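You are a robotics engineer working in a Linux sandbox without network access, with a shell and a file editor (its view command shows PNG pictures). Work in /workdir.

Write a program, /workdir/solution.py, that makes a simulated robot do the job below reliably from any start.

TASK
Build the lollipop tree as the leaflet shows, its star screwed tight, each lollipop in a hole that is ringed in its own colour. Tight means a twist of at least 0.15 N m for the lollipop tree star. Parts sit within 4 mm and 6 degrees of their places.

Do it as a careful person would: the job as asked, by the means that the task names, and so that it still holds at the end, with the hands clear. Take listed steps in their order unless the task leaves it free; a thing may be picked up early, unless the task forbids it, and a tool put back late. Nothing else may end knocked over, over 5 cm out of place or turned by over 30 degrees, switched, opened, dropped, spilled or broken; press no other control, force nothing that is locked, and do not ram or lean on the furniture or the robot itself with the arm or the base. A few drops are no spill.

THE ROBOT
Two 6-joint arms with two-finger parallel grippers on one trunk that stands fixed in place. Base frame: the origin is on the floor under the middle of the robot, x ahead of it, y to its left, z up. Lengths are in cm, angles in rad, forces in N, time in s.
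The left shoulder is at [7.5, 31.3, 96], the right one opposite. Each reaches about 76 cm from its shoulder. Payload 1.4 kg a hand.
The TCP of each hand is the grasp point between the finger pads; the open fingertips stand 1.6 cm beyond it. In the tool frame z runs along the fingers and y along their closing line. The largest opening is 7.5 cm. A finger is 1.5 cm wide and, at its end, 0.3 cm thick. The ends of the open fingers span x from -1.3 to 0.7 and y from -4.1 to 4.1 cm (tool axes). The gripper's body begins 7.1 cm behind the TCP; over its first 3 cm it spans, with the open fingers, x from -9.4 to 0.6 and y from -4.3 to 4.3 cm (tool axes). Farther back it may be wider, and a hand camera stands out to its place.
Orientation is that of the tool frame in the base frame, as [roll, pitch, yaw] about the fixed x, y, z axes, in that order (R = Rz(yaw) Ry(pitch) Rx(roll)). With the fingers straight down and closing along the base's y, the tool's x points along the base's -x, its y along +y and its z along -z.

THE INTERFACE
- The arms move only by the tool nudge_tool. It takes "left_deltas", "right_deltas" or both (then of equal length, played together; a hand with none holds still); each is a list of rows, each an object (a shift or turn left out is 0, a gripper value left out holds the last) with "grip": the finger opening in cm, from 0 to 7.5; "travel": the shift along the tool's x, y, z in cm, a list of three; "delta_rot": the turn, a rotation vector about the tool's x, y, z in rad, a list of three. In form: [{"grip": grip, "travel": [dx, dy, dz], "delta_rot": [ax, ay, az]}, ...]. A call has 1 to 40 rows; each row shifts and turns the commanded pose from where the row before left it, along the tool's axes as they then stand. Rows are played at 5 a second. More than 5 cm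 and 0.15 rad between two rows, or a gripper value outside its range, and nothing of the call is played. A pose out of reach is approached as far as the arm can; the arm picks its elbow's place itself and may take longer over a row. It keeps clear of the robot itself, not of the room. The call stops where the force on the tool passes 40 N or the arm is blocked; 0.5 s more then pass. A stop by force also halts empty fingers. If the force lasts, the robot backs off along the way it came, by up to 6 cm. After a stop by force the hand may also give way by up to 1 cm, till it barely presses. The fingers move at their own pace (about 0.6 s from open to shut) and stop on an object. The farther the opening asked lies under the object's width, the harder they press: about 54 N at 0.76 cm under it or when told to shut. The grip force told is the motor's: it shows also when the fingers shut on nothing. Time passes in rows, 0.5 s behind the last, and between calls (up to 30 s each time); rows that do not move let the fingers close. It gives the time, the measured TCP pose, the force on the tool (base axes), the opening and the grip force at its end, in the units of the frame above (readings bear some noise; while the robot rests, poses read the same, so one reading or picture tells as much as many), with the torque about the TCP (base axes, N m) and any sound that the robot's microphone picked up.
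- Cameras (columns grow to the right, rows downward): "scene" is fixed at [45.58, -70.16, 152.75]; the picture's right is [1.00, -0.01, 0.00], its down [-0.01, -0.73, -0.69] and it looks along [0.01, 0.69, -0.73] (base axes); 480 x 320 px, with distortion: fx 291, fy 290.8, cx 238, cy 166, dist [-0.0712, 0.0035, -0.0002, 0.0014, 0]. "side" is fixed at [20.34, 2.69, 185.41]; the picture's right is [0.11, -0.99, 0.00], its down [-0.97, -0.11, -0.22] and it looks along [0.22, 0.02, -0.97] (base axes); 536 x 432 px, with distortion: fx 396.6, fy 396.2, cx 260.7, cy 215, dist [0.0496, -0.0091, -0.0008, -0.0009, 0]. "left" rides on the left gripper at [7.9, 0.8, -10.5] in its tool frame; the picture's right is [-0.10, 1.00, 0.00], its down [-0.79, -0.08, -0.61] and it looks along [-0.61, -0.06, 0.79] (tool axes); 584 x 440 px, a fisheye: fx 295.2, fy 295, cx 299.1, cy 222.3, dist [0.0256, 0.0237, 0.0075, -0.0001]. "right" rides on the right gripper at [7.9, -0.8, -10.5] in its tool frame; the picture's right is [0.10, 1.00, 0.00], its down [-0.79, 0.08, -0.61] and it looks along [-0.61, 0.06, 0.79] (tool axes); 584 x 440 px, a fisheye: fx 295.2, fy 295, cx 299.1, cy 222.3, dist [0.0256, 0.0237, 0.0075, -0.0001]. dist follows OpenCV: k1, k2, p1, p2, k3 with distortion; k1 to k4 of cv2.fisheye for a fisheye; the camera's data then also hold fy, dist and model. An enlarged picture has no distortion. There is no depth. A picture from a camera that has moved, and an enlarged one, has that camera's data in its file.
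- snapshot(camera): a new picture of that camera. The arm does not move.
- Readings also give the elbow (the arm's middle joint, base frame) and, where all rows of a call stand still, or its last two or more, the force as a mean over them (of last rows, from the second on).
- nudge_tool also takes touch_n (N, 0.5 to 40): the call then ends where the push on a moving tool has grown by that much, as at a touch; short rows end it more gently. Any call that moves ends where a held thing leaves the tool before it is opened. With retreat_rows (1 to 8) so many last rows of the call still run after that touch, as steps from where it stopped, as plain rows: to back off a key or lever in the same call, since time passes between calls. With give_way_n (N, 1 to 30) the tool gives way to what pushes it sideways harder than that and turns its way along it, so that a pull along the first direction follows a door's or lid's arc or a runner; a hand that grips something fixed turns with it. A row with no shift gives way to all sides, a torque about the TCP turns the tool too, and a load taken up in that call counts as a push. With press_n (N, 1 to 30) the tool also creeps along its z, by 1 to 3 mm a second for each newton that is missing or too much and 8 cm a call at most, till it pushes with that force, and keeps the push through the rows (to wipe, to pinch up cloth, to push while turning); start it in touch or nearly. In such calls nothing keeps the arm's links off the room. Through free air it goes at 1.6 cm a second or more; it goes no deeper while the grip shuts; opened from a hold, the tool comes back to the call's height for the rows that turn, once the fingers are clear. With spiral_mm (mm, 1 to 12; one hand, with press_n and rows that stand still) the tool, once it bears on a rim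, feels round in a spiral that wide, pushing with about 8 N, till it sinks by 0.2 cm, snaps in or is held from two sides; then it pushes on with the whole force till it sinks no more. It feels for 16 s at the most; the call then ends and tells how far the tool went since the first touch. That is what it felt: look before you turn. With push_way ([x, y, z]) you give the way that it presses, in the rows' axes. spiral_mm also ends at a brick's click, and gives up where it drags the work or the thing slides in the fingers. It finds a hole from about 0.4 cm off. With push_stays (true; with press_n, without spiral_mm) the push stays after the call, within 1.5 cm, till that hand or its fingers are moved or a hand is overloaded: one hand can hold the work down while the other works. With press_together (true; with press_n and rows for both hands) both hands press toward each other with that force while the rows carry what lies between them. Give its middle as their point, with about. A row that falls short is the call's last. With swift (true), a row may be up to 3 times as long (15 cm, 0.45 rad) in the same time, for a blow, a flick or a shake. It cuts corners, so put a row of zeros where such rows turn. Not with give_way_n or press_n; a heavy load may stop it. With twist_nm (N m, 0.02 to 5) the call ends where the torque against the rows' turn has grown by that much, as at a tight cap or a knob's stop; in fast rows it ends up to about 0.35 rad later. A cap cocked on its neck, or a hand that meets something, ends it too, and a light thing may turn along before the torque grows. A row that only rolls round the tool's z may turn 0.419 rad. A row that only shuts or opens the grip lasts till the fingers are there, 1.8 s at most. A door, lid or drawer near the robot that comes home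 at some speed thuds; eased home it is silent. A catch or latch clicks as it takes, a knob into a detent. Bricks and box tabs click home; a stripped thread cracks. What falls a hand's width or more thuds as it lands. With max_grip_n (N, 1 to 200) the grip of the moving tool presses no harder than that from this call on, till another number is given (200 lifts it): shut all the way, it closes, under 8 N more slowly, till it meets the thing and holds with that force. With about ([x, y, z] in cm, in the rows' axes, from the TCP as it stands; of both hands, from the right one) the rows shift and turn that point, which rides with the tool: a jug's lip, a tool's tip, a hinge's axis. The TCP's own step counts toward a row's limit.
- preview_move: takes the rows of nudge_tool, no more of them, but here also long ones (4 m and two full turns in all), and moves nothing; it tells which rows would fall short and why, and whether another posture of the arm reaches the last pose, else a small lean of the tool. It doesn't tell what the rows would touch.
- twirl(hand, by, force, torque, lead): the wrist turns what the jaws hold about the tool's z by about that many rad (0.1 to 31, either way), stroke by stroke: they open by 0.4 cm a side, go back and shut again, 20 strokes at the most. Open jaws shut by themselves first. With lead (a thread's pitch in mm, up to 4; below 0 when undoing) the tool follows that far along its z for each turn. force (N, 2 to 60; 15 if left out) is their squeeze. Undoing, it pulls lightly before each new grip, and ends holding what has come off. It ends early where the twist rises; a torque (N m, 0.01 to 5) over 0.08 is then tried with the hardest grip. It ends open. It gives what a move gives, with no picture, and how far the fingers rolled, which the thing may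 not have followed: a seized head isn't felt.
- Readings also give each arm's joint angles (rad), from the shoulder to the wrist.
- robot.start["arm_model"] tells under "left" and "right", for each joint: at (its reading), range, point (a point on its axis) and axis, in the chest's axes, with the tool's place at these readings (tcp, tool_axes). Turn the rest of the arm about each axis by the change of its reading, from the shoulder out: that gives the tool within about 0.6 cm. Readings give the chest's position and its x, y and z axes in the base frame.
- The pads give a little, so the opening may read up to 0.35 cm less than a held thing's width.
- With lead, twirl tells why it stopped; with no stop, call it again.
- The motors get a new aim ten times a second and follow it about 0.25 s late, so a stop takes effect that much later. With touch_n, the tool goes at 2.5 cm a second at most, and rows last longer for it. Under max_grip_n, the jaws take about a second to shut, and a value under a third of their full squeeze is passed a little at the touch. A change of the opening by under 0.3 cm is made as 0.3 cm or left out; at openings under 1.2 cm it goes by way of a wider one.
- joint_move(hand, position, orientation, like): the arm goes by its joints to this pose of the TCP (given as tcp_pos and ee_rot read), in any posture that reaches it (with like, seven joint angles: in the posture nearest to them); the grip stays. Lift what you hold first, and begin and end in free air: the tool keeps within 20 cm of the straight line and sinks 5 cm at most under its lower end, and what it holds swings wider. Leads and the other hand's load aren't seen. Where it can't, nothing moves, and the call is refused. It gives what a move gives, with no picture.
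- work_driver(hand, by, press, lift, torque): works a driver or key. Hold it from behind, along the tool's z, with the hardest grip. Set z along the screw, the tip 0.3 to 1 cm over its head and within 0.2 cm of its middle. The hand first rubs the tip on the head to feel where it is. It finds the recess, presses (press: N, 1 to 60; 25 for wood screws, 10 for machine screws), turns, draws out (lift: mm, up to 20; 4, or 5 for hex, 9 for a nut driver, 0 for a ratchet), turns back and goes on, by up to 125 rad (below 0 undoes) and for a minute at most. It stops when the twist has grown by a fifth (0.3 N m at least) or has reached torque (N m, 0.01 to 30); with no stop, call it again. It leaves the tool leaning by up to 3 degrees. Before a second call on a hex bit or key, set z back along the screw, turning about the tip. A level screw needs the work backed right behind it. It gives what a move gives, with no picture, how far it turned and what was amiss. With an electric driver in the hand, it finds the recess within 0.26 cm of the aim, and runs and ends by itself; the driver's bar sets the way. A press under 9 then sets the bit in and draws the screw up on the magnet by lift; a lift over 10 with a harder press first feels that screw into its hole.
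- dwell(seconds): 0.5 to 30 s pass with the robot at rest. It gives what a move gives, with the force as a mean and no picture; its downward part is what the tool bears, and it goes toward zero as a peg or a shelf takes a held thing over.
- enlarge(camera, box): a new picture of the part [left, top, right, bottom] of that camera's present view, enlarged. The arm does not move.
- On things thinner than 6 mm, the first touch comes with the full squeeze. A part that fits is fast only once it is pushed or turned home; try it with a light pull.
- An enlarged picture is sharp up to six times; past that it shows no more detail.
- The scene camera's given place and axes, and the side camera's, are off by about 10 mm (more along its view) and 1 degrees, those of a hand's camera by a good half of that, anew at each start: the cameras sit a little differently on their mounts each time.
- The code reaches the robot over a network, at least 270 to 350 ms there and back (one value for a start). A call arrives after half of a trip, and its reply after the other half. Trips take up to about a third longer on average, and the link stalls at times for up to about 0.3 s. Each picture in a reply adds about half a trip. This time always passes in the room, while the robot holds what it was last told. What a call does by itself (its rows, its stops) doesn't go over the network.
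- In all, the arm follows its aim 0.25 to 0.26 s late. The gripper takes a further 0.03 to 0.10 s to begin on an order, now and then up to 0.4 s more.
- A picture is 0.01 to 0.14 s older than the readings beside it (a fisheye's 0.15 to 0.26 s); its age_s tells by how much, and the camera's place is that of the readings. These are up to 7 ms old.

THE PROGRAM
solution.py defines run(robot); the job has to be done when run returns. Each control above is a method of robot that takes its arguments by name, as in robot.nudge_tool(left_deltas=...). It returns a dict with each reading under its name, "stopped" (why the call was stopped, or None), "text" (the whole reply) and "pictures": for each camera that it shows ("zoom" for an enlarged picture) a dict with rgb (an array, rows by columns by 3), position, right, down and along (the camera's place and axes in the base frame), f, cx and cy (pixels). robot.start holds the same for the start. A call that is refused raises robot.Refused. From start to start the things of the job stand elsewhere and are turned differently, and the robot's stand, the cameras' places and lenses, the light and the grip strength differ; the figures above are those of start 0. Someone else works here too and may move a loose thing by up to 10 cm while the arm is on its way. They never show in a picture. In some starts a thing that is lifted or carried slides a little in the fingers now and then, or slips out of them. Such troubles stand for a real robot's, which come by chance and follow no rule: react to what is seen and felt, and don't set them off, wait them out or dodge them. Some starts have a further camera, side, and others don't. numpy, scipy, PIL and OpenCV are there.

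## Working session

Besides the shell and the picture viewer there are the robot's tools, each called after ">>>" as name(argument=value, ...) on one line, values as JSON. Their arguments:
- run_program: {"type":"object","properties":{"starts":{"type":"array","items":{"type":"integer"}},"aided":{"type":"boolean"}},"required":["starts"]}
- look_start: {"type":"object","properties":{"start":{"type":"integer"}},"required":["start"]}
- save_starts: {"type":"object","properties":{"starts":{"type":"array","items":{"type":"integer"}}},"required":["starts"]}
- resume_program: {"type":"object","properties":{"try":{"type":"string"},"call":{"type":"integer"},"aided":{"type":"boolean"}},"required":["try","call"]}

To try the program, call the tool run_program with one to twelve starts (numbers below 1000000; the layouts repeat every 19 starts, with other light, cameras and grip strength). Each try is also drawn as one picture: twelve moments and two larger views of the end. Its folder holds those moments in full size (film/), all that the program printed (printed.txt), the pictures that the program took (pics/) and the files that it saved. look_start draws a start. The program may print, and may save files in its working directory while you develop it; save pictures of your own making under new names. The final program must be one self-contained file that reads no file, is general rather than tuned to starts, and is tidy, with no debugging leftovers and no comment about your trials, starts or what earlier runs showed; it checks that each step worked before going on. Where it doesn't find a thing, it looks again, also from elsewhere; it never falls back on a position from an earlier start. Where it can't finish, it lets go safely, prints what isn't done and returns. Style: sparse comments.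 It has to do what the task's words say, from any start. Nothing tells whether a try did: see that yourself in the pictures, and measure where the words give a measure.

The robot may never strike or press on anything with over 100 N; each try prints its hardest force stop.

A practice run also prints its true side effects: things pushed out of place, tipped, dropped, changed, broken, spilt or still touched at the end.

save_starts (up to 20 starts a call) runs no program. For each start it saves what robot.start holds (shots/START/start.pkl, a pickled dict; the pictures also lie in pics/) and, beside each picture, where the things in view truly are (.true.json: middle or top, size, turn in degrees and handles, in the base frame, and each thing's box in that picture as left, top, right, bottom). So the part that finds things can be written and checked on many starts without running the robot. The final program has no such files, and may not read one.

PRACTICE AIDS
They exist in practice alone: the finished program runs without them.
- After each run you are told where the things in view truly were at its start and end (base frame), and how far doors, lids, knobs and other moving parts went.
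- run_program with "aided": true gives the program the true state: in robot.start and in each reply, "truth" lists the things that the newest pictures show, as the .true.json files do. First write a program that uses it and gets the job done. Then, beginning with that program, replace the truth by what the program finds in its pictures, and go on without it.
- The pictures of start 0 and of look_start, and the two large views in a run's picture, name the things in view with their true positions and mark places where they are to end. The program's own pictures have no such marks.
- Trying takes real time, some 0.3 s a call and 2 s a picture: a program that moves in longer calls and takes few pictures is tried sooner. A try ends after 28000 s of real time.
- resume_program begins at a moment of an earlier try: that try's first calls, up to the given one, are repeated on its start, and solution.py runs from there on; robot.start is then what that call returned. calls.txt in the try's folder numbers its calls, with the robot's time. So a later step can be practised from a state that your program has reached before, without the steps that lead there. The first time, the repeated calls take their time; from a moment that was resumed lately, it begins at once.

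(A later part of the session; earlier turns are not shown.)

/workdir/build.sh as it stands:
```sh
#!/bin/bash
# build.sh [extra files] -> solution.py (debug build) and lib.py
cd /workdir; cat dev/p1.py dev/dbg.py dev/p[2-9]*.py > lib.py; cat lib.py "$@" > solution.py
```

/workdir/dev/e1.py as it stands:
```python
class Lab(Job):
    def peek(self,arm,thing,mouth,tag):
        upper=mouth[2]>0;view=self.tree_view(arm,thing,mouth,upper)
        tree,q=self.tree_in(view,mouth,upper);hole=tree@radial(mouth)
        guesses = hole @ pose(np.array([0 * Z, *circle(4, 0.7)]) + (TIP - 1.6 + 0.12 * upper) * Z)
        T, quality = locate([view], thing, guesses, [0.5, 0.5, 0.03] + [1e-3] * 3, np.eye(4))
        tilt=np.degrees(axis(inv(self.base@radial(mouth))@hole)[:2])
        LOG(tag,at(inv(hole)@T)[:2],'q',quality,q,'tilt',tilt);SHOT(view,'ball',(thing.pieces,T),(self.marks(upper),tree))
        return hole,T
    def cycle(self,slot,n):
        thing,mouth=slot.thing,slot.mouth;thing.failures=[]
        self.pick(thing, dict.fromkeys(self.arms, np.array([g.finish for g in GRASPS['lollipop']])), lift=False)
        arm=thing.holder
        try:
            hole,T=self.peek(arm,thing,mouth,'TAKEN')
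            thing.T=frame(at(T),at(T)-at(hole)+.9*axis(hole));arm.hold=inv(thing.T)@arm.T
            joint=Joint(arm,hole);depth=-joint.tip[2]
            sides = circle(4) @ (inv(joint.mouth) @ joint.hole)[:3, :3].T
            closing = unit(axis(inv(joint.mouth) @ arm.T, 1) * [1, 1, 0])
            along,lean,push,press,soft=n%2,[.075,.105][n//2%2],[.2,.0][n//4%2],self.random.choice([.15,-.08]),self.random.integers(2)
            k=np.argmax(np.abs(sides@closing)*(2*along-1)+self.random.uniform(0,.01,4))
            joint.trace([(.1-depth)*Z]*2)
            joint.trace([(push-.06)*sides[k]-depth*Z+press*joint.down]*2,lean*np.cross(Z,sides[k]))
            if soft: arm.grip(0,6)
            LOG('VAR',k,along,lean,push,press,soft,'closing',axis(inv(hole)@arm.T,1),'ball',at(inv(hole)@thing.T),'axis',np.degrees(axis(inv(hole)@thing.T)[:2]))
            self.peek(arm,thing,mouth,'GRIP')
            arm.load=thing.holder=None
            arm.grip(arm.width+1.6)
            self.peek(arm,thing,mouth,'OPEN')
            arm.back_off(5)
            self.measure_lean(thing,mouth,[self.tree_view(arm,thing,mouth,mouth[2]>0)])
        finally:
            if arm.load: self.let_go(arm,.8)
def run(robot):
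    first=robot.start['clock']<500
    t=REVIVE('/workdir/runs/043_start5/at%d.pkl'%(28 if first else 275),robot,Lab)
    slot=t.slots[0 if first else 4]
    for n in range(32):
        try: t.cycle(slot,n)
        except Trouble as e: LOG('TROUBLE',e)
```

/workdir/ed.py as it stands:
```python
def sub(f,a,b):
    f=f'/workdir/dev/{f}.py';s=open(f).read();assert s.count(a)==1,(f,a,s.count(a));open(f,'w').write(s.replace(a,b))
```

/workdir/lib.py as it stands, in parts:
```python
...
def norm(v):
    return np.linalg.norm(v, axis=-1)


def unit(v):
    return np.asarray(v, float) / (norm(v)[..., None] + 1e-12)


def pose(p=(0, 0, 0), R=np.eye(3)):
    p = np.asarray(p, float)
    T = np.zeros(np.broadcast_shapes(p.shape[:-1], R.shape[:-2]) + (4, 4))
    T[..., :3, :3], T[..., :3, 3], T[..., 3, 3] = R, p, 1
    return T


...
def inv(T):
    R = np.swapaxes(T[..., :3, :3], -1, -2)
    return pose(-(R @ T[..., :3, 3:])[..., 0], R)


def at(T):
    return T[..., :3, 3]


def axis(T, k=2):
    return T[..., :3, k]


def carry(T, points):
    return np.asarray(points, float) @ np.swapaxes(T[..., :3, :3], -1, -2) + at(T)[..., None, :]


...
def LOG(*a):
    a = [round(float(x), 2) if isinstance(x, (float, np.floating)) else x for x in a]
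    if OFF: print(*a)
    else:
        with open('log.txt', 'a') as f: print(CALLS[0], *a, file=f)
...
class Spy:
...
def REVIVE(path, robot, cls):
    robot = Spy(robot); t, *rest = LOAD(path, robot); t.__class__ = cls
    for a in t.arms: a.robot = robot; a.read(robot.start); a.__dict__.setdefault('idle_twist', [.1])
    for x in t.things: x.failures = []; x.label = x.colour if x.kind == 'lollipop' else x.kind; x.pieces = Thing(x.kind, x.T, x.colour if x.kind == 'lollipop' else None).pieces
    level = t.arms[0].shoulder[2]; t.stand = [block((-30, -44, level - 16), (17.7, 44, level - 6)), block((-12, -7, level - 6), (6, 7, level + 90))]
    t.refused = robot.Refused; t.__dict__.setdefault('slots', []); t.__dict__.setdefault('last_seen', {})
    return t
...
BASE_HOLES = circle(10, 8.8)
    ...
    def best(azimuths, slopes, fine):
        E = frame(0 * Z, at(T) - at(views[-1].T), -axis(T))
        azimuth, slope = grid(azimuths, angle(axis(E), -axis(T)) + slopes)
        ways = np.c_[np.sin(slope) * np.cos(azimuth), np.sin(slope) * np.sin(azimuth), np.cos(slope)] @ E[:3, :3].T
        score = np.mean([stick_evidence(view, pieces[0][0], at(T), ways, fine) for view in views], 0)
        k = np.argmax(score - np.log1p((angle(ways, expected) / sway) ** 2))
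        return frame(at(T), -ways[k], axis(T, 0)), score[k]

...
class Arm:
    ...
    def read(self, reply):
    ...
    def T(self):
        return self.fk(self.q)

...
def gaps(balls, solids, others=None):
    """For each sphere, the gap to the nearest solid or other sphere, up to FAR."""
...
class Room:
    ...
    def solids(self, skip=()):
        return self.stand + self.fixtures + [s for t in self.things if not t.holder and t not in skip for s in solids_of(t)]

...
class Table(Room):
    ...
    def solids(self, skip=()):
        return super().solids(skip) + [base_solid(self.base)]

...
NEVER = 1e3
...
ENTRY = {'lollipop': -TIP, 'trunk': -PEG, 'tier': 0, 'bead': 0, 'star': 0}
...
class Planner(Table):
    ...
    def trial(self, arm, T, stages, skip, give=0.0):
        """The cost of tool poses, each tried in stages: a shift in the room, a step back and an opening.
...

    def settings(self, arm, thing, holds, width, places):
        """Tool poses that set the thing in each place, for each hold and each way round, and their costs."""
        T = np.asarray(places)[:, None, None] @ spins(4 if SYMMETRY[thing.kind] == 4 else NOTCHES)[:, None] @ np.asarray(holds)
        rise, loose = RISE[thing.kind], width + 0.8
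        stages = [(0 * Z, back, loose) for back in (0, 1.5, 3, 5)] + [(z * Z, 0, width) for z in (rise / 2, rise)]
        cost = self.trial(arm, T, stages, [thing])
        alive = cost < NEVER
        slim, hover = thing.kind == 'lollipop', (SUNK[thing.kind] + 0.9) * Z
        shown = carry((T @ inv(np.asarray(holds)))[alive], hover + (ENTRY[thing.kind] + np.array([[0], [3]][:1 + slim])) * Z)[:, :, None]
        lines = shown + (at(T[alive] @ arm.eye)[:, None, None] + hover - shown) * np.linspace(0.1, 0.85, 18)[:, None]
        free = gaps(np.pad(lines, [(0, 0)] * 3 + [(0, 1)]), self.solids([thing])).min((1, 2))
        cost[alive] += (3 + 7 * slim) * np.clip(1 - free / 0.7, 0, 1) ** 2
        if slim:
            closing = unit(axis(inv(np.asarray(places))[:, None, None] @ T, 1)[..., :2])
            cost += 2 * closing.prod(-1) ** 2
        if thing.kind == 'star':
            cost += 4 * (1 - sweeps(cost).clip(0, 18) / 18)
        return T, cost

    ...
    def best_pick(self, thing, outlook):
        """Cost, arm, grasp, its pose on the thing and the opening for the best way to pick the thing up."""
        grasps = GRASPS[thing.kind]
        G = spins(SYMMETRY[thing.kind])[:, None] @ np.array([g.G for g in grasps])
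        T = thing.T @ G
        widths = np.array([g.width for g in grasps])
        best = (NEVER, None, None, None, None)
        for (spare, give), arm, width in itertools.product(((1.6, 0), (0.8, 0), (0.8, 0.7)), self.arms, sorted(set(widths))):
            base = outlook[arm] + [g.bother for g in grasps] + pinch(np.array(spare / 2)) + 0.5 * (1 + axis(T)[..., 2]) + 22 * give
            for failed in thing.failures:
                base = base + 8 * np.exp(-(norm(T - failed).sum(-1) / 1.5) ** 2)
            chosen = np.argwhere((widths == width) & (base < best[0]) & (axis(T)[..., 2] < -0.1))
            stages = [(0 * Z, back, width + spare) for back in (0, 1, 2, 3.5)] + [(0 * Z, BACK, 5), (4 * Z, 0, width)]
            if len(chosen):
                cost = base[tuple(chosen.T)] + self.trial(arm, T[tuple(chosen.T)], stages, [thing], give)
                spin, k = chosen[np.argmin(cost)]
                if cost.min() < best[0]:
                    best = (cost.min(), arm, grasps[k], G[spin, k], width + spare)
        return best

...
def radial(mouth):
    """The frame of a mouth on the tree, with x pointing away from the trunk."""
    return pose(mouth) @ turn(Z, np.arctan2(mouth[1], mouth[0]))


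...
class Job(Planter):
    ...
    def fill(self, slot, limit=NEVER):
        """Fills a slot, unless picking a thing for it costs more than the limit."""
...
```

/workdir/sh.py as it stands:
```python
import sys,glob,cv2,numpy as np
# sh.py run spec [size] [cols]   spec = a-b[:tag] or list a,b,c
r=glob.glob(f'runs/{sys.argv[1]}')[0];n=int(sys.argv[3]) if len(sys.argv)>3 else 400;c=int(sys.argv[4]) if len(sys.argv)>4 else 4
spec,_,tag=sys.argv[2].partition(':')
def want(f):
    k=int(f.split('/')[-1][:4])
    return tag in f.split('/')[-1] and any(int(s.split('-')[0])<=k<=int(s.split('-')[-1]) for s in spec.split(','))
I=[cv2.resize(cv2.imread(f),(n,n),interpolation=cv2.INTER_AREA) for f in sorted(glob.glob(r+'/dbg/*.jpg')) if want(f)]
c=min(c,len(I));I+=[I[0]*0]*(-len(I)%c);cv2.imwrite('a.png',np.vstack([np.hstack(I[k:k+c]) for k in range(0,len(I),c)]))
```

```bash
cd /workdir && cat > t13.py <<'EOF'
import sys,re
num=lambda s:[float(x) for x in re.findall(r'-?\d+\.?\d*',s)]
for r in sys.argv[1:]:
    row=''
    for l in open(f'runs/{r}/log.txt'):
        w=l.split()
        if w[1]=='TROUBLE': print(row,l.strip());row=''
        if w[1] in('TAKEN','GRIP','OPEN'):
            n=num(l.split(w[1])[1]);row+=f' {w[1][0]}({n[0]:5.2f},{n[1]:5.2f}|{n[2]:.1f}|{n[4]:4.1f},{n[5]:4.1f})'
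        if w[1]=='VAR':
            n=num(l.split('VAR')[1]);row=w[0].rjust(3)+row+f' k{n[0]:.0f} a{n[1]:.0f} l{n[2]:.2f} pu{n[3]:.1f} pr{n[4]:5.2f} s{n[5]:.0f} c({n[6]:4.1f},{n[7]:4.1f}) ax({n[12]:4.1f},{n[13]:4.1f})'
        if w[1]=='LEAN':
            n=num(l.split('lollipop')[1]);print(row,f'-> ({n[0]:5.2f},{n[1]:5.2f}) {n[6]:.0f}');row=''
EOF
python t13.py 044_start5 045_start5 | cut -c1-200; tail -3 runs/044_start5/log.txt
```

```text
 14 T(-0.00,-0.08|0.2|-0.0,-0.0) k0 a0 l0.07 pu0.2 pr-0.08 s0 c(-0.1, 0.9) ax( 3.8,-0.5) G( 0.78, 0.66|0.5| 0.0,-0.0) O( 0.89, 0.53|0.6|-0.0, 0.0) -> ( 0.48, 0.47) 6
 33 T( 0.20, 0.61|0.2| 0.0, 0.0) k3 a1 l0.07 pu0.2 pr 0.15 s1 c( 0.2, 1.0) ax(-0.4,-3.9) G(-0.00, 0.00|0.0|-0.0,-0.0) O(-0.00, 0.00|0.0|-0.0,-0.0) -> ( 0.74,-0.59) 5
 52 T( 0.67,-0.45|0.4| 0.0, 0.0) k2 a0 l0.10 pu0.2 pr 0.15 s1 c(-0.0, 0.9) ax(-7.1, 0.7) G( 0.01, 0.03|0.0|-0.0, 0.0) O( 0.00, 0.00|0.0| 0.0,-0.0) 60 TROUBLE the red lollipop got lost
 63 TROUBLE the red lollipop got lost
 66 TROUBLE the red lollipop got lost
 69 TROUBLE the red lollipop got lost
 72 TROUBLE the red lollipop got lost
 75 TROUBLE the red lollipop got lost
 78 TROUBLE the red lollipop got lost
 81 TROUBLE the red lollipop got lost
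 84 TROUBLE the red lollipop got lost
 87 TROUBLE the red lollipop got lost
 90 TROUBLE the red lollipop got lost
 93 TROUBLE the red lollipop got lost
 96 TROUBLE the red lollipop got lost
 99 TROUBLE the red lollipop got lost
 102 TROUBLE the red lollipop got lost
 105 TROUBLE the red lollipop got lost
 108 TROUBLE the red lollipop got lost
 111 TROUBLE the red lollipop got lost
 114 TROUBLE the red lollipop got lost
 117 TROUBLE the red lollipop got lost
 120 TROUBLE the red lollipop got lost
 123 TROUBLE the red lollipop got lost
 126 TROUBLE the red lollipop got lost
 129 TROUBLE the red lollipop got lost
 132 TROUBLE the red lollipop got lost
 135 TROUBLE the red lollipop got lost
 138 TROUBLE the red lollipop got lost
 141 TROUBLE the red lollipop got lost
 144 TROUBLE the red lollipop got lost
 17 T(-0.19,-0.64|0.6| 0.8,-0.5) k2 a0 l0.07 pu0.2 pr-0.08 s1 c(-0.1, 1.0) ax(-4.2,-0.0) G(-0.28,-0.10|0.7|-0.4, 0.2) O(-0.63,-0.05|0.8|-0.3, 0.1) -> (-0.63,-0.06) 9
 35 T(-0.68, 0.05|0.6|-0.2, 0.1) k1 a1 l0.07 pu0.2 pr-0.08 s0 c( 0.2, 1.0) ax(-0.1, 4.2) G( 0.12, 0.45|0.5|-0.2, 0.2) O( 0.12, 0.56|0.8|-0.2, 0.2) -> ( 0.11, 0.54) 9
 53 T( 0.02, 0.59|0.6| 0.2, 0.3) k2 a0 l0.10 pu0.2 pr 0.15 s0 c(-0.3, 0.9) ax(-6.2,-0.6) G(-0.74,-0.10|0.6|-0.7,-0.0) O(-0.64,-0.12|0.9|-0.3,-0.0) -> (-0.68,-0.11) 9
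 72 T(-0.40,-0.11|0.4|-0.2, 0.1) k1 a1 l0.10 pu0.2 pr-0.08 s0 c( 0.2, 1.0) ax(-0.2, 5.4) G(-0.30, 0.59|0.6|-0.1, 0.3) O(-0.68, 0.58|0.7|-0.3, 0.2) -> (-0.69, 0.58) 9
 91 T(-1.30, 0.04|0.4|-0.3, 0.3) k2 a0 l0.07 pu0.0 pr 0.15 s0 c( 0.2, 1.0) ax(-4.5,-0.3) G(-0.31, 0.57|0.5| 2.5,-0.2) O( 0.52, 0.59|0.7|-0.2, 0.2) -> ( 0.49, 0.56) 9
109 T(-0.10, 0.49|0.4|-0.1, 0.2) k1 a1 l0.07 pu0.0 pr 0.15 s1 c( 0.6, 0.8) ax(-0.4, 4.0) G( 0.04, 0.57|0.5|-0.2, 0.2) O( 0.53, 0.65|0.7|-0.2, 0.1) -> ( 0.52, 0.60) 9
130 T( 0.34, 0.41|0.7| 1.2, 0.1) k3 a0 l0.10 pu0.0 pr-0.08 s1 c(-0.9, 0.4) ax(-0.5,-5.7) G(-0.13,-0.56|0.7| 2.1, 0.3) O( 0.55,-0.69|0.8|-0.2,-0.2) -> ( 0.55,-0.66) 9
148 T( 0.37,-0.66|0.7|-0.2, 0.1) k2 a1 l0.10 pu0.0 pr 0.15 s1 c( 0.9, 0.4) ax(-5.8,-0.3) G(-0.71,-0.08|0.7|-0.6, 0.2) O(-0.65,-0.06|0.9|-0.3, 0.1) -> (-0.64,-0.07) 9
169 T(-0.70,-0.06|0.5|-0.1, 0.0) k0 a0 l0.07 pu0.2 pr-0.08 s1 c( 0.1, 1.0) ax( 4.0,-0.1) G( 0.37,-0.02|0.5| 1.1,-0.2) O(-0.73,-0.08|0.9|-0.1,-0.2) -> (-0.68,-0.11) 9
188 T(-0.71,-0.07|0.5|-0.3,-0.0) k1 a1 l0.07 pu0.2 pr-0.08 s0 c( 0.1, 1.0) ax(-0.3, 3.7) G( 0.02, 0.47|0.6|-0.1,-0.1) O( 0.05, 0.64|0.7|-0.2,-0.1) -> ( 0.03, 0.60) 9
210 T(-0.08, 0.49|0.7| 0.0,-0.2) k2 a0 l0.10 pu0.2 pr 0.15 s0 c(-0.4, 0.9) ax(-6.0,-0.3) G(-0.68, 0.00|0.7|-0.2,-0.2) O(-0.80,-0.00|0.8|-0.3,-0.2) -> (-0.73, 0.03) 9
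229 T(-0.58, 0.04|0.4|-0.3,-0.1) k1 a1 l0.10 pu0.2 pr 0.15 s1 c( 0.1, 1.0) ax(-0.4, 5.6) G(-0.21, 0.52|0.5| 0.7, 0.2) O(-0.72, 0.62|0.7|-0.3,-0.0) -> (-0.79, 0.65) 9
248 T(-0.43, 0.73|0.4|-0.1, 0.2) k0 a0 l0.07 pu0.0 pr 0.15 s1 c( 0.1, 1.0) ax( 3.8,-0.2) G( 0.25,-0.11|0.5| 0.1,-0.1) O( 0.55,-0.13|0.8|-0.2,-0.1) -> ( 0.59,-0.16) 9
269 T( 0.05,-0.55|0.5|-0.3,-0.1) k3 a1 l0.07 pu0.0 pr-0.08 s0 c( 0.6, 0.8) ax(-0.0,-4.3) G( 0.48,-0.25|0.6| 0.4, 0.0) O( 0.57,-0.63|0.6|-0.3,-0.0) -> ( 0.57,-0.63) 9
290 T( 0.52,-0.61|0.8|-0.1,-0.1) k3 a0 l0.10 pu0.0 pr 0.15 s0 c( 0.9, 0.4) ax(-0.7,-5.7) G(-0.40,-0.54|0.8| 1.6,-0.9) O(-0.67,-0.58|0.9|-0.2,-0.1) -> (-0.65,-0.60) 9
308 T(-0.78,-0.67|0.6|-0.1,-0.5) k1 a1 l0.10 pu0.0 pr 0.15 s0 c( 0.1, 1.0) ax(-0.5, 5.4) G(-0.06, 0.60|0.6| 0.6,-0.0) O( 0.10, 0.67|0.8|-0.2,-0.0) -> ( 0.06, 0.63) 9
326 T( 0.05, 0.54|0.8| 0.2,-0.0) k0 a0 l0.07 pu0.2 pr 0.15 s1 c(-0.1, 1.0) ax( 3.8,-0.1) G( 0.37,-0.05|0.7| 0.8,-0.2) O( 0.55,-0.12|0.9|-0.1,-0.2) -> ( 0.64,-0.13) 9
346 T( 0.01,-0.45|0.5| 0.4, 0.1) k3 a1 l0.07 pu0.2 pr 0.15 s0 c( 0.6, 0.8) ax(-0.6,-4.3) G( 0.33,-0.18|0.5| 1.8,-0.2) O( 0.04,-0.63|0.6|-0.2,-0.1) -> ( 0.03,-0.69) 9
366 T( 0.14,-0.62|0.8|-0.3,-0.1) k0 a0 l0.10 pu0.2 pr-0.08 s1 c(-0.2, 1.0) ax( 5.8, 0.2) G( 0.95, 0.14|0.7|-0.1,-0.2) O( 0.60, 0.05|0.9|-0.1,-0.2) -> ( 0.66, 0.04) 9
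384 T( 0.00,-0.16|0.5| 0.3, 0.0) k1 a1 l0.10 pu0.2 pr-0.08 s0 c( 0.6, 0.8) ax(-0.3, 5.6) G(-0.02, 0.55|0.5|-0.2, 0.3) O( 0.61, 0.78|0.7|-0.4, 0.2) -> ( 0.63, 0.71) 9
404 T( 0.32, 0.67|0.5| 1.2,-0.0) k0 a0 l0.07 pu0.0 pr 0.15 s0 c( 0.6, 0.7) ax( 3.1, 0.0) G( 0.51, 0.11|0.7| 0.7, 0.1) O( 0.57,-0.38|0.8|-0.2,-0.0) -> ( 0.60,-0.41) 9
423 T( 0.76,-0.28|0.6|-0.1, 0.0) k1 a1 l0.07 pu0.0 pr 0.15 s1 c( 0.6, 0.8) ax(-0.2, 4.0) G(-0.04, 0.39|0.5|-0.2, 0.1) O(-0.13, 0.74|0.8|-0.3, 0.1) -> (-0.12, 0.68) 9
443 T(-0.08, 0.65|0.6|-0.2, 0.0) k2 a0 l0.10 pu0.0 pr 0.15 s0 c(-0.1, 1.0) ax(-5.9,-0.4) G(-0.83,-0.10|0.7| 0.4,-0.2) O(-0.75,-0.10|0.8|-0.3,-0.1) -> (-0.79,-0.10) 9
462 T(-0.47, 0.10|0.4|-0.3, 0.0) k1 a1 l0.10 pu0.0 pr 0.15 s1 c( 0.1, 1.0) ax(-0.4, 5.4) G(-0.38, 0.45|0.5| 1.0,-0.0) O(-0.78, 0.69|0.7|-0.3, 0.0) -> (-0.81, 0.67) 9
480 T(-0.57, 0.80|0.4|-0.4, 0.2) k0 a0 l0.07 pu0.2 pr-0.08 s0 c( 0.1, 1.0) ax( 4.0, 0.1) G( 0.32,-0.04|0.6|-0.2,-0.0) O( 0.22,-0.03|0.8|-0.1,-0.1) -> ( 0.33,-0.07) 9
499 T( 0.17,-0.10|0.7|-0.3, 0.1) k2 a1 l0.07 pu0.2 pr 0.15 s1 c( 0.9, 0.4) ax(-5.1,-0.5) G(-0.75,-0.09|0.8| 0.5,-0.1) O(-0.74,-0.23|0.9|-0.3, 0.1) -> (-0.76,-0.21) 9
520 T(-0.64,-0.27|0.5|-0.3,-0.0) k2 a0 l0.10 pu0.2 pr 0.15 s0 c( 0.1, 1.0) ax(-6.4,-0.6) G(-0.71,-0.11|0.5|-1.0, 0.1) O(-0.81,-0.18|0.7|-0.3, 0.0) -> (-0.79,-0.21) 9
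537 T(-0.83,-0.16|0.7|-0.3,-0.1) k1 a1 l0.10 pu0.2 pr-0.08 s0 c(-0.1, 1.0) ax(-1.7, 4.4) G(-0.35, 0.50|0.7| 2.3, 0.3) O( 0.18, 0.69|0.9|-0.2, 0.1) -> ( 0.17, 0.68) 9
560 T(-0.04, 0.62|0.8| 0.7,-0.2) k1 a0 l0.07 pu0.0 pr 0.15 s1 c(-1.0,-0.2) ax(-0.1, 3.8) G( 0.08, 0.40|0.7| 0.3,-0.2) O( 0.31, 0.64|0.9|-0.0,-0.3) -> ( 0.32, 0.75) 9
581 T( 0.28, 0.73|0.6|-0.2, 0.1) k1 a1 l0.07 pu0.0 pr 0.15 s1 c( 0.4, 0.9) ax(-0.2, 4.0) G( 0.08, 0.42|0.6|-0.1, 0.0) O( 0.01, 0.71|0.7|-0.3, 0.0) -> ( 0.05, 0.66) 9
599 T(-0.04, 0.70|0.7| 0.3, 0.2) k2 a0 l0.10 pu0.0 pr-0.08 s1 c(-0.1, 1.0) ax(-6.1,-0.4) G(-0.83,-0.10|0.7| 0.9,-0.2) O(-0.87, 0.02|0.8|-0.3,-0.1) -> (-0.80, 0.02) 9
618 T(-0.70, 0.11|0.5|-0.3,-0.0) k3 a1 l0.10 pu0.0 pr 0.15 s1 c( 0.1, 1.0) ax(-0.9,-6.0) G(-0.40,-0.70|0.5| 2.0,-0.4) O(-0.87,-0.69|0.8|-0.2,-0.1) -> (-0.84,-0.72) 9
141 pick red lollipop 1.88 left ball [51.38  9.39 83.78] axis in tool [-0.17 -0.26 -0.95] 4.22 525.1
144    spot red lollipop [ 0.   -0.06  0.02] [-0.  0. -0.] q 0.25
144 TROUBLE the red lollipop got lost
```

View /workdir/runs/045_start5/film.png

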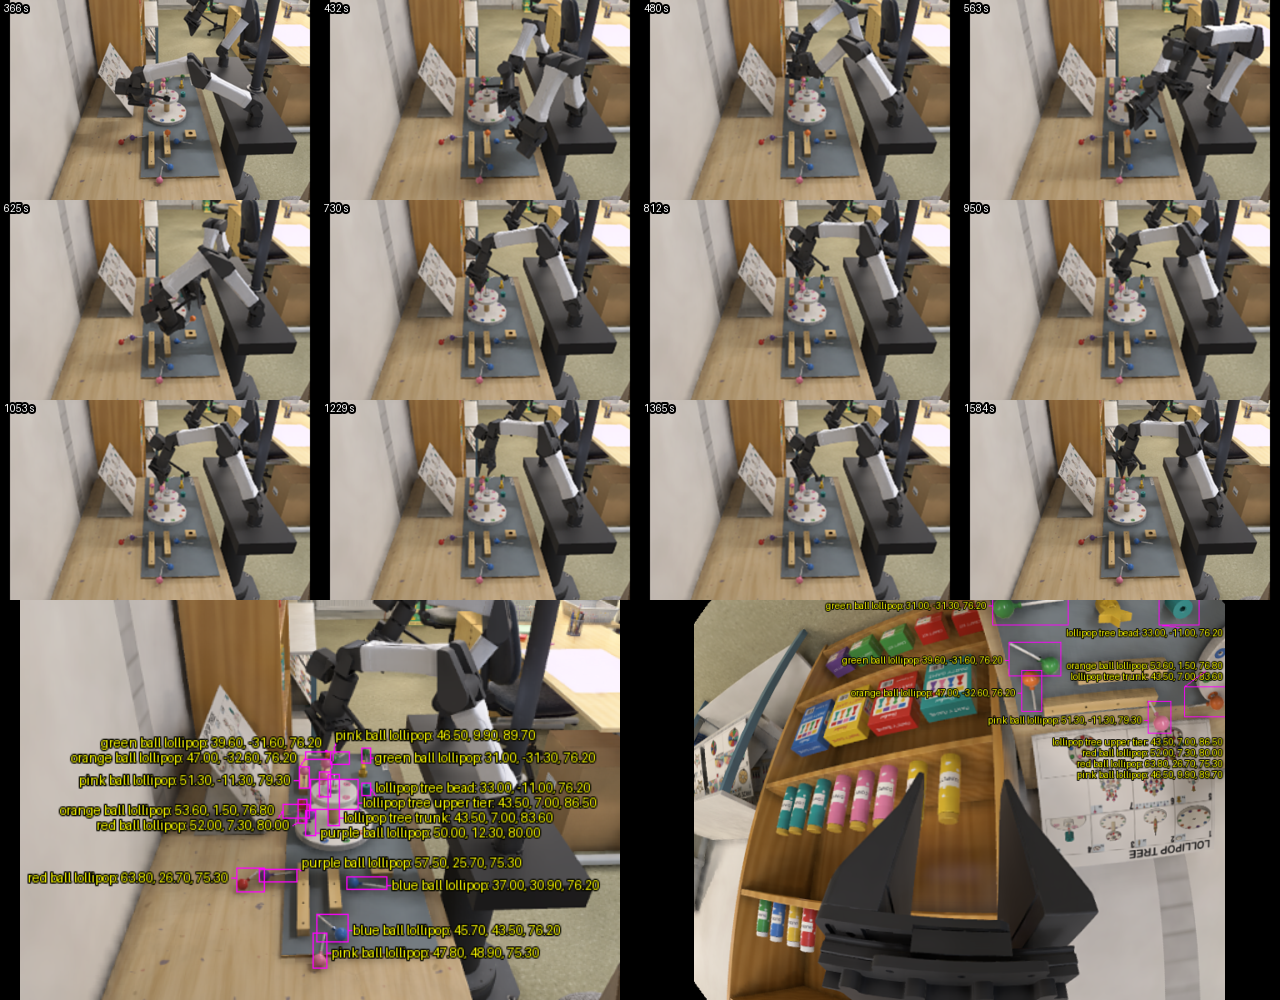

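```bash
cd /workdir && ls runs/044_start5/dbg | grep jpg | head -24 | tr '\n' ' '; python sh.py 044 3-63 300 6; cat dev/p2a.py
```

```text
0003_spot.jpg 0005_spot.jpg 0012_ball.jpg 0015_ball.jpg 0017_ball.jpg 0019_ball.jpg 0022_spot.jpg 0024_spot.jpg 0030_ball.jpg 0034_ball.jpg 0036_ball.jpg 0038_ball.jpg 0041_spot.jpg 0043_spot.jpg 0049_ball.jpg 0053_ball.jpg 0055_ball.jpg 0057_ball.jpg 0060_spot.jpg 0063_spot.jpg 0066_spot.jpg 0069_spot.jpg 0072_spot.jpg 0075_spot.jpg 

# ---------------------------------------------------------------- colours

TONES = {'red': (1.05, -0.4, -1.0), 'orange': (1.2, 0.04, -0.55), 'green': (-0.03, 0.63, -0.8), 'blue': (-1.06, 0.03, -0.65),
         'purple': (-0.3, -0.46, -0.75), 'pink': (0.27, -0.39, -0.3), 'teal': (-0.84, 0.41, -0.65), 'yellow': (1.27, 0.48, -0.4),
         'wood': (0.6, 0.12, -0.5), 'table': (0.4, 0.08, -0.35), 'white': (0.001, 0, -0.1), 'mat': (-0.16, 0.02, -0.65),
         'steel': (0.02, 0, -0.7), 'dark': (0.001, 0, -1.7), 'brown': (1.4, 0.3, -1.4)}


def unlike(tone, colour, shade=0.0):
    """How far tones are from a colour, in steps of its usual spread; strong colours may lie in shade."""
    u, v, light = TONES[colour]
    full = np.hypot(u, v)
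    along, across = (tone[..., 0] * u + tone[..., 1] * v) / full, (tone[..., 1] * u - tone[..., 0] * v) / full
    slack = 1 + shade * min(full, 1) * np.clip(light - tone[..., 2], 0, 1.5)
    return np.sqrt(((along - full) / (0.08 + 0.17 * full)) ** 2 + (across / (0.06 + 0.06 * full)) ** 2 + ((tone[..., 2] - light) / 0.4) ** 2) / slack


COLOURS = list(TONES)
SHADES = np.stack(np.meshgrid(np.arange(-2, 2.5, 0.03), np.arange(-1.2, 1.2, 0.03), np.arange(-3, 0.8, 0.1), indexing='ij'), -1)
ODDITY = np.stack([unlike(SHADES.astype(np.float32), name) for name in COLOURS])
PALETTE = np.where(ODDITY.min(0) < 3.5, ODDITY.argmin(0), len(COLOURS)).astype(np.uint8)


def colours(view):
    """For each pixel the number of its colour."""
    def nearest():
        index = np.rint((view.tone - SHADES[0, 0, 0]) / (SHADES[1, 1, 1] - SHADES[0, 0, 0])).astype(int)
        return PALETTE[tuple(np.moveaxis(index.clip(0, np.array(PALETTE.shape) - 1), -1, 0))]

    return view.kept('colours', nearest)


def painted(view, colour):
    return view.kept(colour, lambda: colours(view) == COLOURS.index(colour))


def unhidden(view):
    """1 where no hand is in the way."""
    def mask():
        image = np.ones(view.rgb.shape[:2], np.uint8)
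        hands = np.r_[spheres(view.tool, hand(view.width)), view.others]
        hands = hands[norm(hands[:, :3] - at(view.T)) > hands[:, 3] + 2.5]
        hands = hands[(hands[:, :3] - at(view.T)) @ axis(view.T) > 1]
        for px, radius in zip(view.project(hands[:, :3]), view.f[0] * (1.1 * hands[:, 3] + 0.3) / norm(hands[:, :3] - at(view.T))):
            cv2.circle(image, tuple(px.astype(int).tolist()), int(radius), 0, -1)
        dark = (view.tone[..., 2] < -1.0) & (norm(view.tone[..., :2]) < 0.3)
        return cv2.erode(((image > 0) | ~dark).astype(np.uint8), np.ones((3, 3), np.uint8))

    return view.kept('unhidden', mask)Traceback (most recent call last):
  File "/workdir/sh.py", line 3, in <module>
    r=glob.glob(f'runs/{sys.argv[1]}')[0];n=int(sys.argv[3]) if len(sys.argv)>3 else 400;c=int(sys.argv[4]) if len(sys.argv)>4 else 4
      ~~~~~~~~~~~~~~~~~~~~~~~~~~~~~~~~^^^
IndexError: list index out of range
```

View /workdir/a.png

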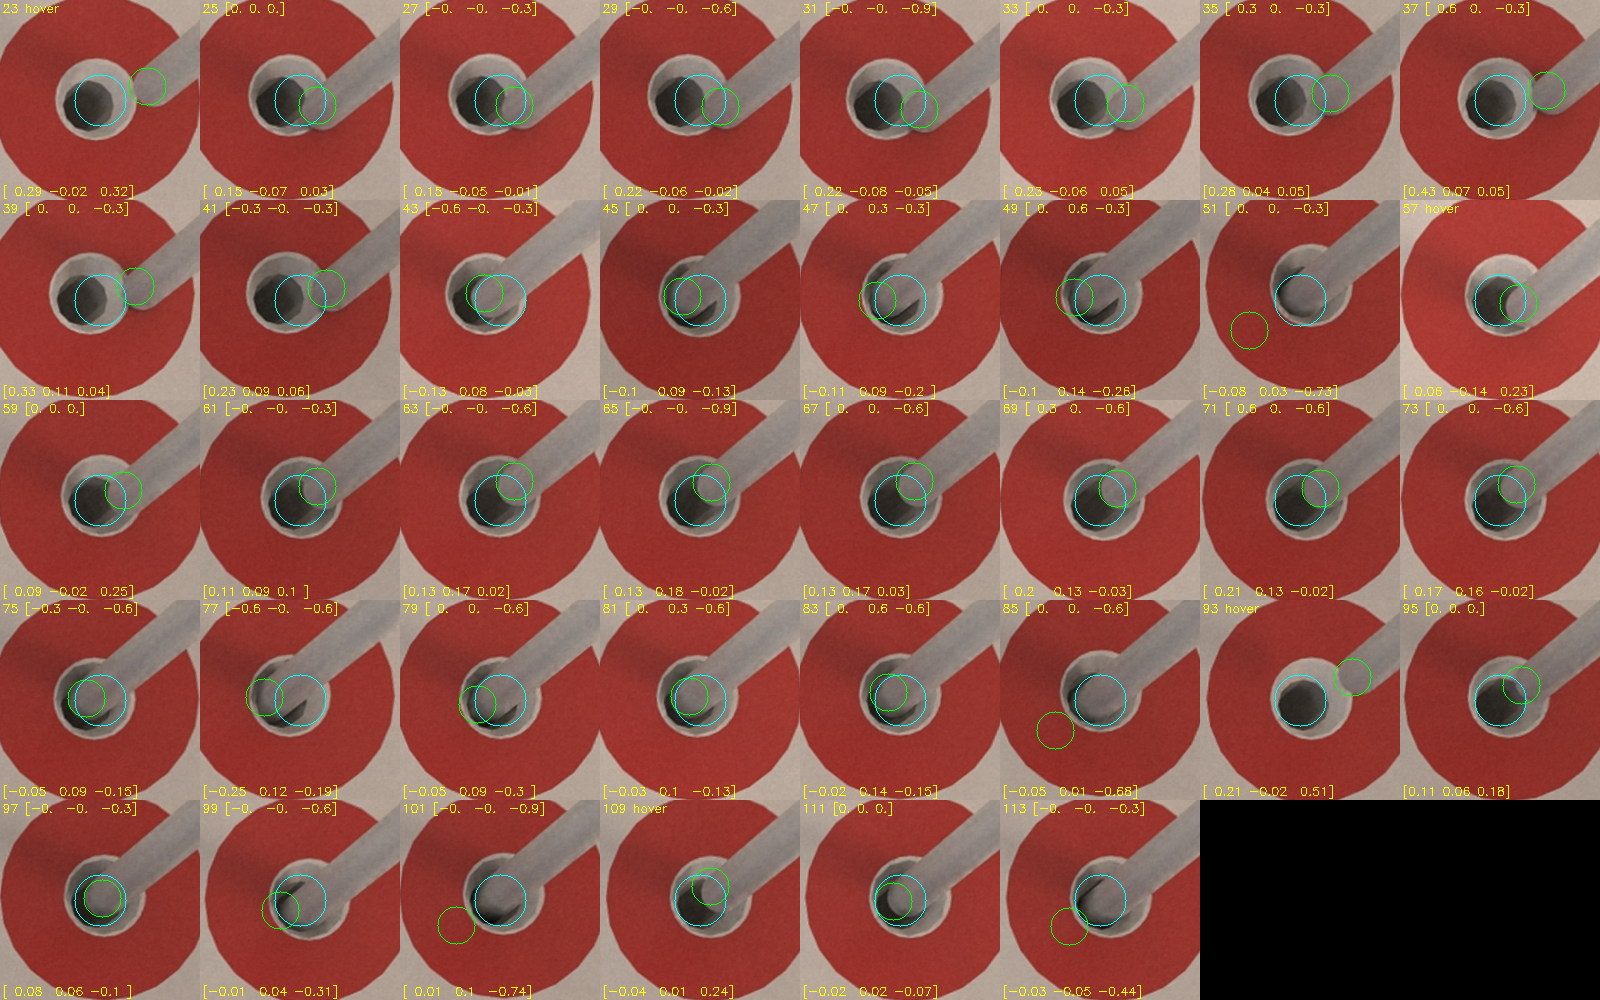

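```bash
cd /workdir && python sh.py 044_start5 3-60 300 5
```

```text
(no output)
```

View /workdir/a.png

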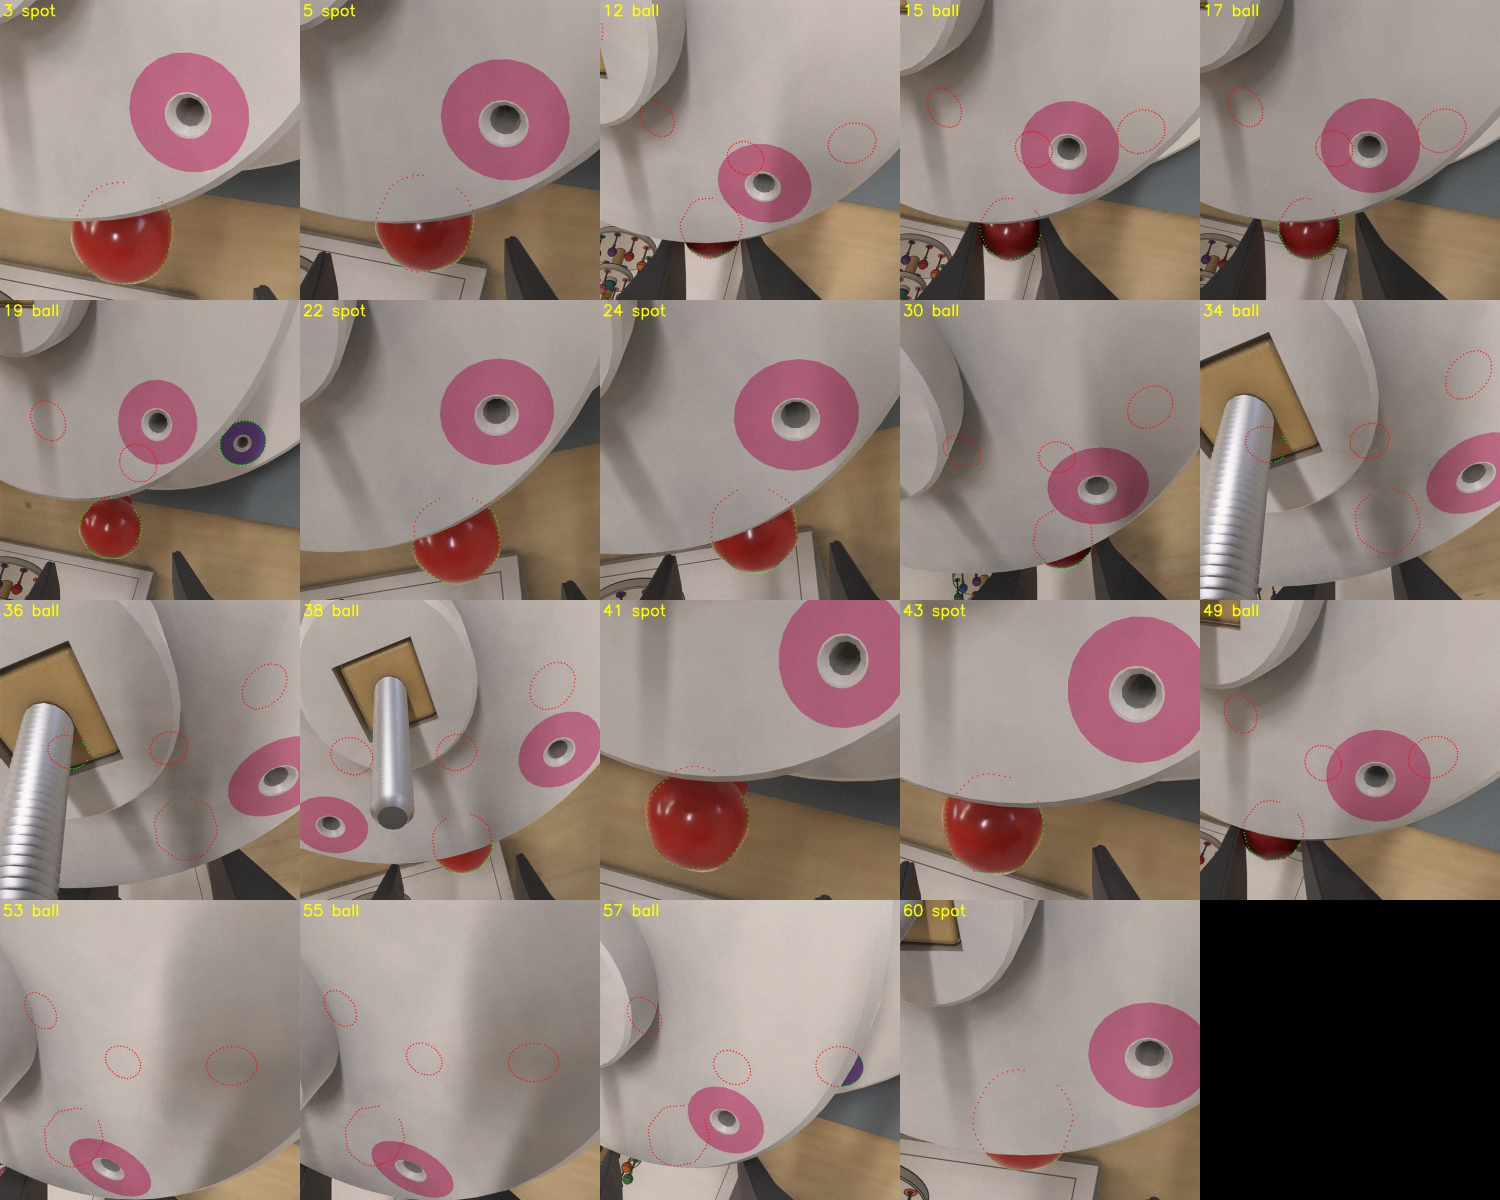

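```bash
cd /workdir
python - <<'EOF'
from ed import sub
sub('p6', '''        shown = carry((T @ inv(np.asarray(holds)))[alive], hover + (ENTRY[thing.kind] + np.array([[0], [3]][:1 + slim])) * Z)[:, :, None]
        lines = shown + (at(T[alive] @ arm.eye)[:, None, None] + hover - shown) * np.linspace(0.1, 0.85, 18)[:, None]
        free = gaps(np.pad(lines, [(0, 0)] * 3 + [(0, 1)]), self.solids([thing])).min((1, 2))
        cost[alive] += (3 + 7 * slim) * np.clip(1 - free / 0.7, 0, 1) ** 2
        if slim:
            closing = unit(axis(inv(np.asarray(places))[:, None, None] @ T, 1)[..., :2])
            cost += 2 * closing.prod(-1) ** 2
''', '''        shown = carry((T @ inv(np.asarray(holds)))[alive], hover + (ENTRY[thing.kind] + np.array([[0], [3]][:1 + slim])) * Z)
        cost[alive] += (3 + 7 * slim) * self.blindness(at(T[alive] @ arm.eye) + hover, shown, thing)
        if slim:
            cost += self.skewness(T)
''')
sub('p6', '''    def settings(self''', '''    def blindness(self, eyes, points, thing):
        """From 0 to 1, how nearly other things hide one of a thing's points from each of the eyes."""
        lines = points[..., None, :] + (eyes[:, None, None] - points[..., None, :]) * np.linspace(0.1, 0.85, 18)[:, None]
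        free = gaps(np.pad(lines, [(0, 0)] * 3 + [(0, 1)]), self.solids([thing])).min((1, 2))
        return np.clip(1 - free / 0.7, 0, 1) ** 2

    def skewness(self, T):
        """The cost of holding a lollipop on the tree with the jaws closing neither along the rim nor across it."""
        return 4 * (np.sum(unit(axis(T, 1)[..., :2]) * unit((at(T) - at(self.base))[..., :2]), -1) ** 2 - 0.5) ** 2 * -1 + 1

    def settings(self''')
sub('p6', '''                cost = base[tuple(chosen.T)] + self.trial(arm, T[tuple(chosen.T)], stages, [thing], give)
''', '''                tools = T[tuple(chosen.T)]
                cost = base[tuple(chosen.T)] + self.trial(arm, tools, stages, [thing], give)
                alive = cost < best[0]
                for back in 0, 4:
                    cost[alive] += 4 * self.blindness(at(tools[alive] @ pose(-back * Z) @ arm.eye), shown, thing)
                cost += self.skewness(tools) * thing.placed
''')
sub('p6', '''        best = (NEVER, None, None, None, None)
''', '''        best, shown = (NEVER, None, None, None, None), thing.middle - np.array([0 * Z, 5 * Z][:1 + thing.placed])
''')
s=open('dev/e1.py').read()
s=s.replace("along,lean,push,press,soft=n%2,[.075,.105][n//2%2],[.2,.0][n//4%2],self.random.choice([.15,-.08]),self.random.integers(2)","along,lean,push,press,soft=n%2,[.07,.095][n//2%2],[.2,.05][n//4%2],[.15,-.05][n//8%2],0")
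s=s.replace("            self.peek(arm,thing,mouth,'OPEN')\n","")
s=s[:s.index('def run')]+'''def run(robot):
    t=REVIVE('/workdir/runs/033_start5/at187.pkl',robot,Lab)
    lower=sorted(map(Slot,t.ring_colours,BASE_HOLES),key=lambda slot:-slot.mouth[0])
    t.slots=[lower[0],lower[3]]
    for slot in t.slots:
        t.fill(slot);crept=False
        for n in range(16):
            try:
                t.cycle(slot,n)
                b=np.abs(at(inv(t.base@radial(slot.mouth))@slot.thing.T)[:2]).min()
                if not crept and .12<b<.35:
                    crept=True;arm=max(t.arms,key=lambda a:norm(a.q-a.rest))
                    for k in range(4):
                        for _ in range(k+1): arm.robot.dwell(seconds=25)
                        t.peek(arm,slot.thing,slot.mouth,'CREEP')
            except Trouble as e: LOG('TROUBLE',e)
'''
open('dev/e1.py','w').write(s)
EOF
./build.sh dev/e1.py
```

```text
(no output)
```

>>> resume_program(try="033_start5", call=187, aided=true)

```text
start 5: the program ran to its end; ended at 1526 s after 543 calls; force stops 0; side effects: none; picture: runs/046_start5/film.png
truly, at the start (base frame, cm): lollipop tree trunk middle [65.4, 37.8, 75.5], turned -87.0 degrees; lollipop tree upper tier middle [32.7, 43.0, 76.4], turned 37.0 degrees; lollipop tree bead middle [33.0, -11.0, 76.2], turned -90.0 degrees; red ball lollipop middle [51.4, 43.4, 79.3], turned -90.0 degrees; orange ball lollipop middle [47.0, -32.6, 76.2], turned -90.0 degrees; green ball lollipop middle [31.0, -31.3, 76.2], turned -1.0 degrees; blue ball lollipop middle [37.1, 30.9, 76.2], turned 76.0 degrees; purple ball lollipop middle [52.2, -31.6, 76.2], turned 85.0 degrees; red ball lollipop middle [63.8, 26.7, 75.3], turned 144.0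 degrees; orange ball lollipop middle [44.4, 31.4, 79.3], turned -90.0 degrees; green ball lollipop middle [39.6, -31.6, 76.2], turned 136.0 degrees; blue ball lollipop middle [45.8, 43.5, 76.2], turned -140.0 degrees; purple ball lollipop middle [57.5, 25.7, 75.3], turned 98.0 degrees; pink ball lollipop middle [44.6, -11.5, 79.3], turned -90.0 degrees; pink ball lollipop middle [47.8, 48.9, 75.3], turned 169.0 degrees; pink ball lollipop middle [51.4, -11.4, 79.3], turned -90.0 degrees
truly, at the end (base frame, cm): lollipop tree trunk middle [43.5, 7.1, 83.6], turned -87.0 degrees; lollipop tree upper tier middle [43.5, 7.1, 86.5], turned 7.0 degrees; lollipop tree bead middle [33.0, -11.0, 76.2], turned -90.0 degrees; red ball lollipop middle [52.0, 7.6, 80.0], turned -172.0 degrees; orange ball lollipop middle [47.0, -32.6, 76.2], turned -90.0 degrees; green ball lollipop middle [31.0, -31.3, 76.2], turned -1.0 degrees; blue ball lollipop middle [37.1, 30.9, 76.2], turned 76.0 degrees; purple ball lollipop middle [52.2, -31.6, 76.2], turned 85.0 degrees; red ball lollipop middle [63.8, 26.7, 75.3], turned 145.0 degrees; orange ball lollipop middle [44.3, 31.3, 79.3], turned -90.0 degrees; green ball lollipop middle [39.6, -31.6, 76.2], turned 136.0 degrees; blue ball lollipop middle [45.8, 15.7, 80.0], turned -9.0 degrees; purple ball lollipop middle [57.5, 25.7, 75.3], turned 98.0 degrees; pink ball lollipop middle [44.6, -11.5, 79.3], turned -90.0 degrees; pink ball lollipop middle [47.8, 48.9, 75.3], turned 169.0 degrees; pink ball lollipop middle [51.3, -11.3, 79.3], turned -90.0 degrees
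```

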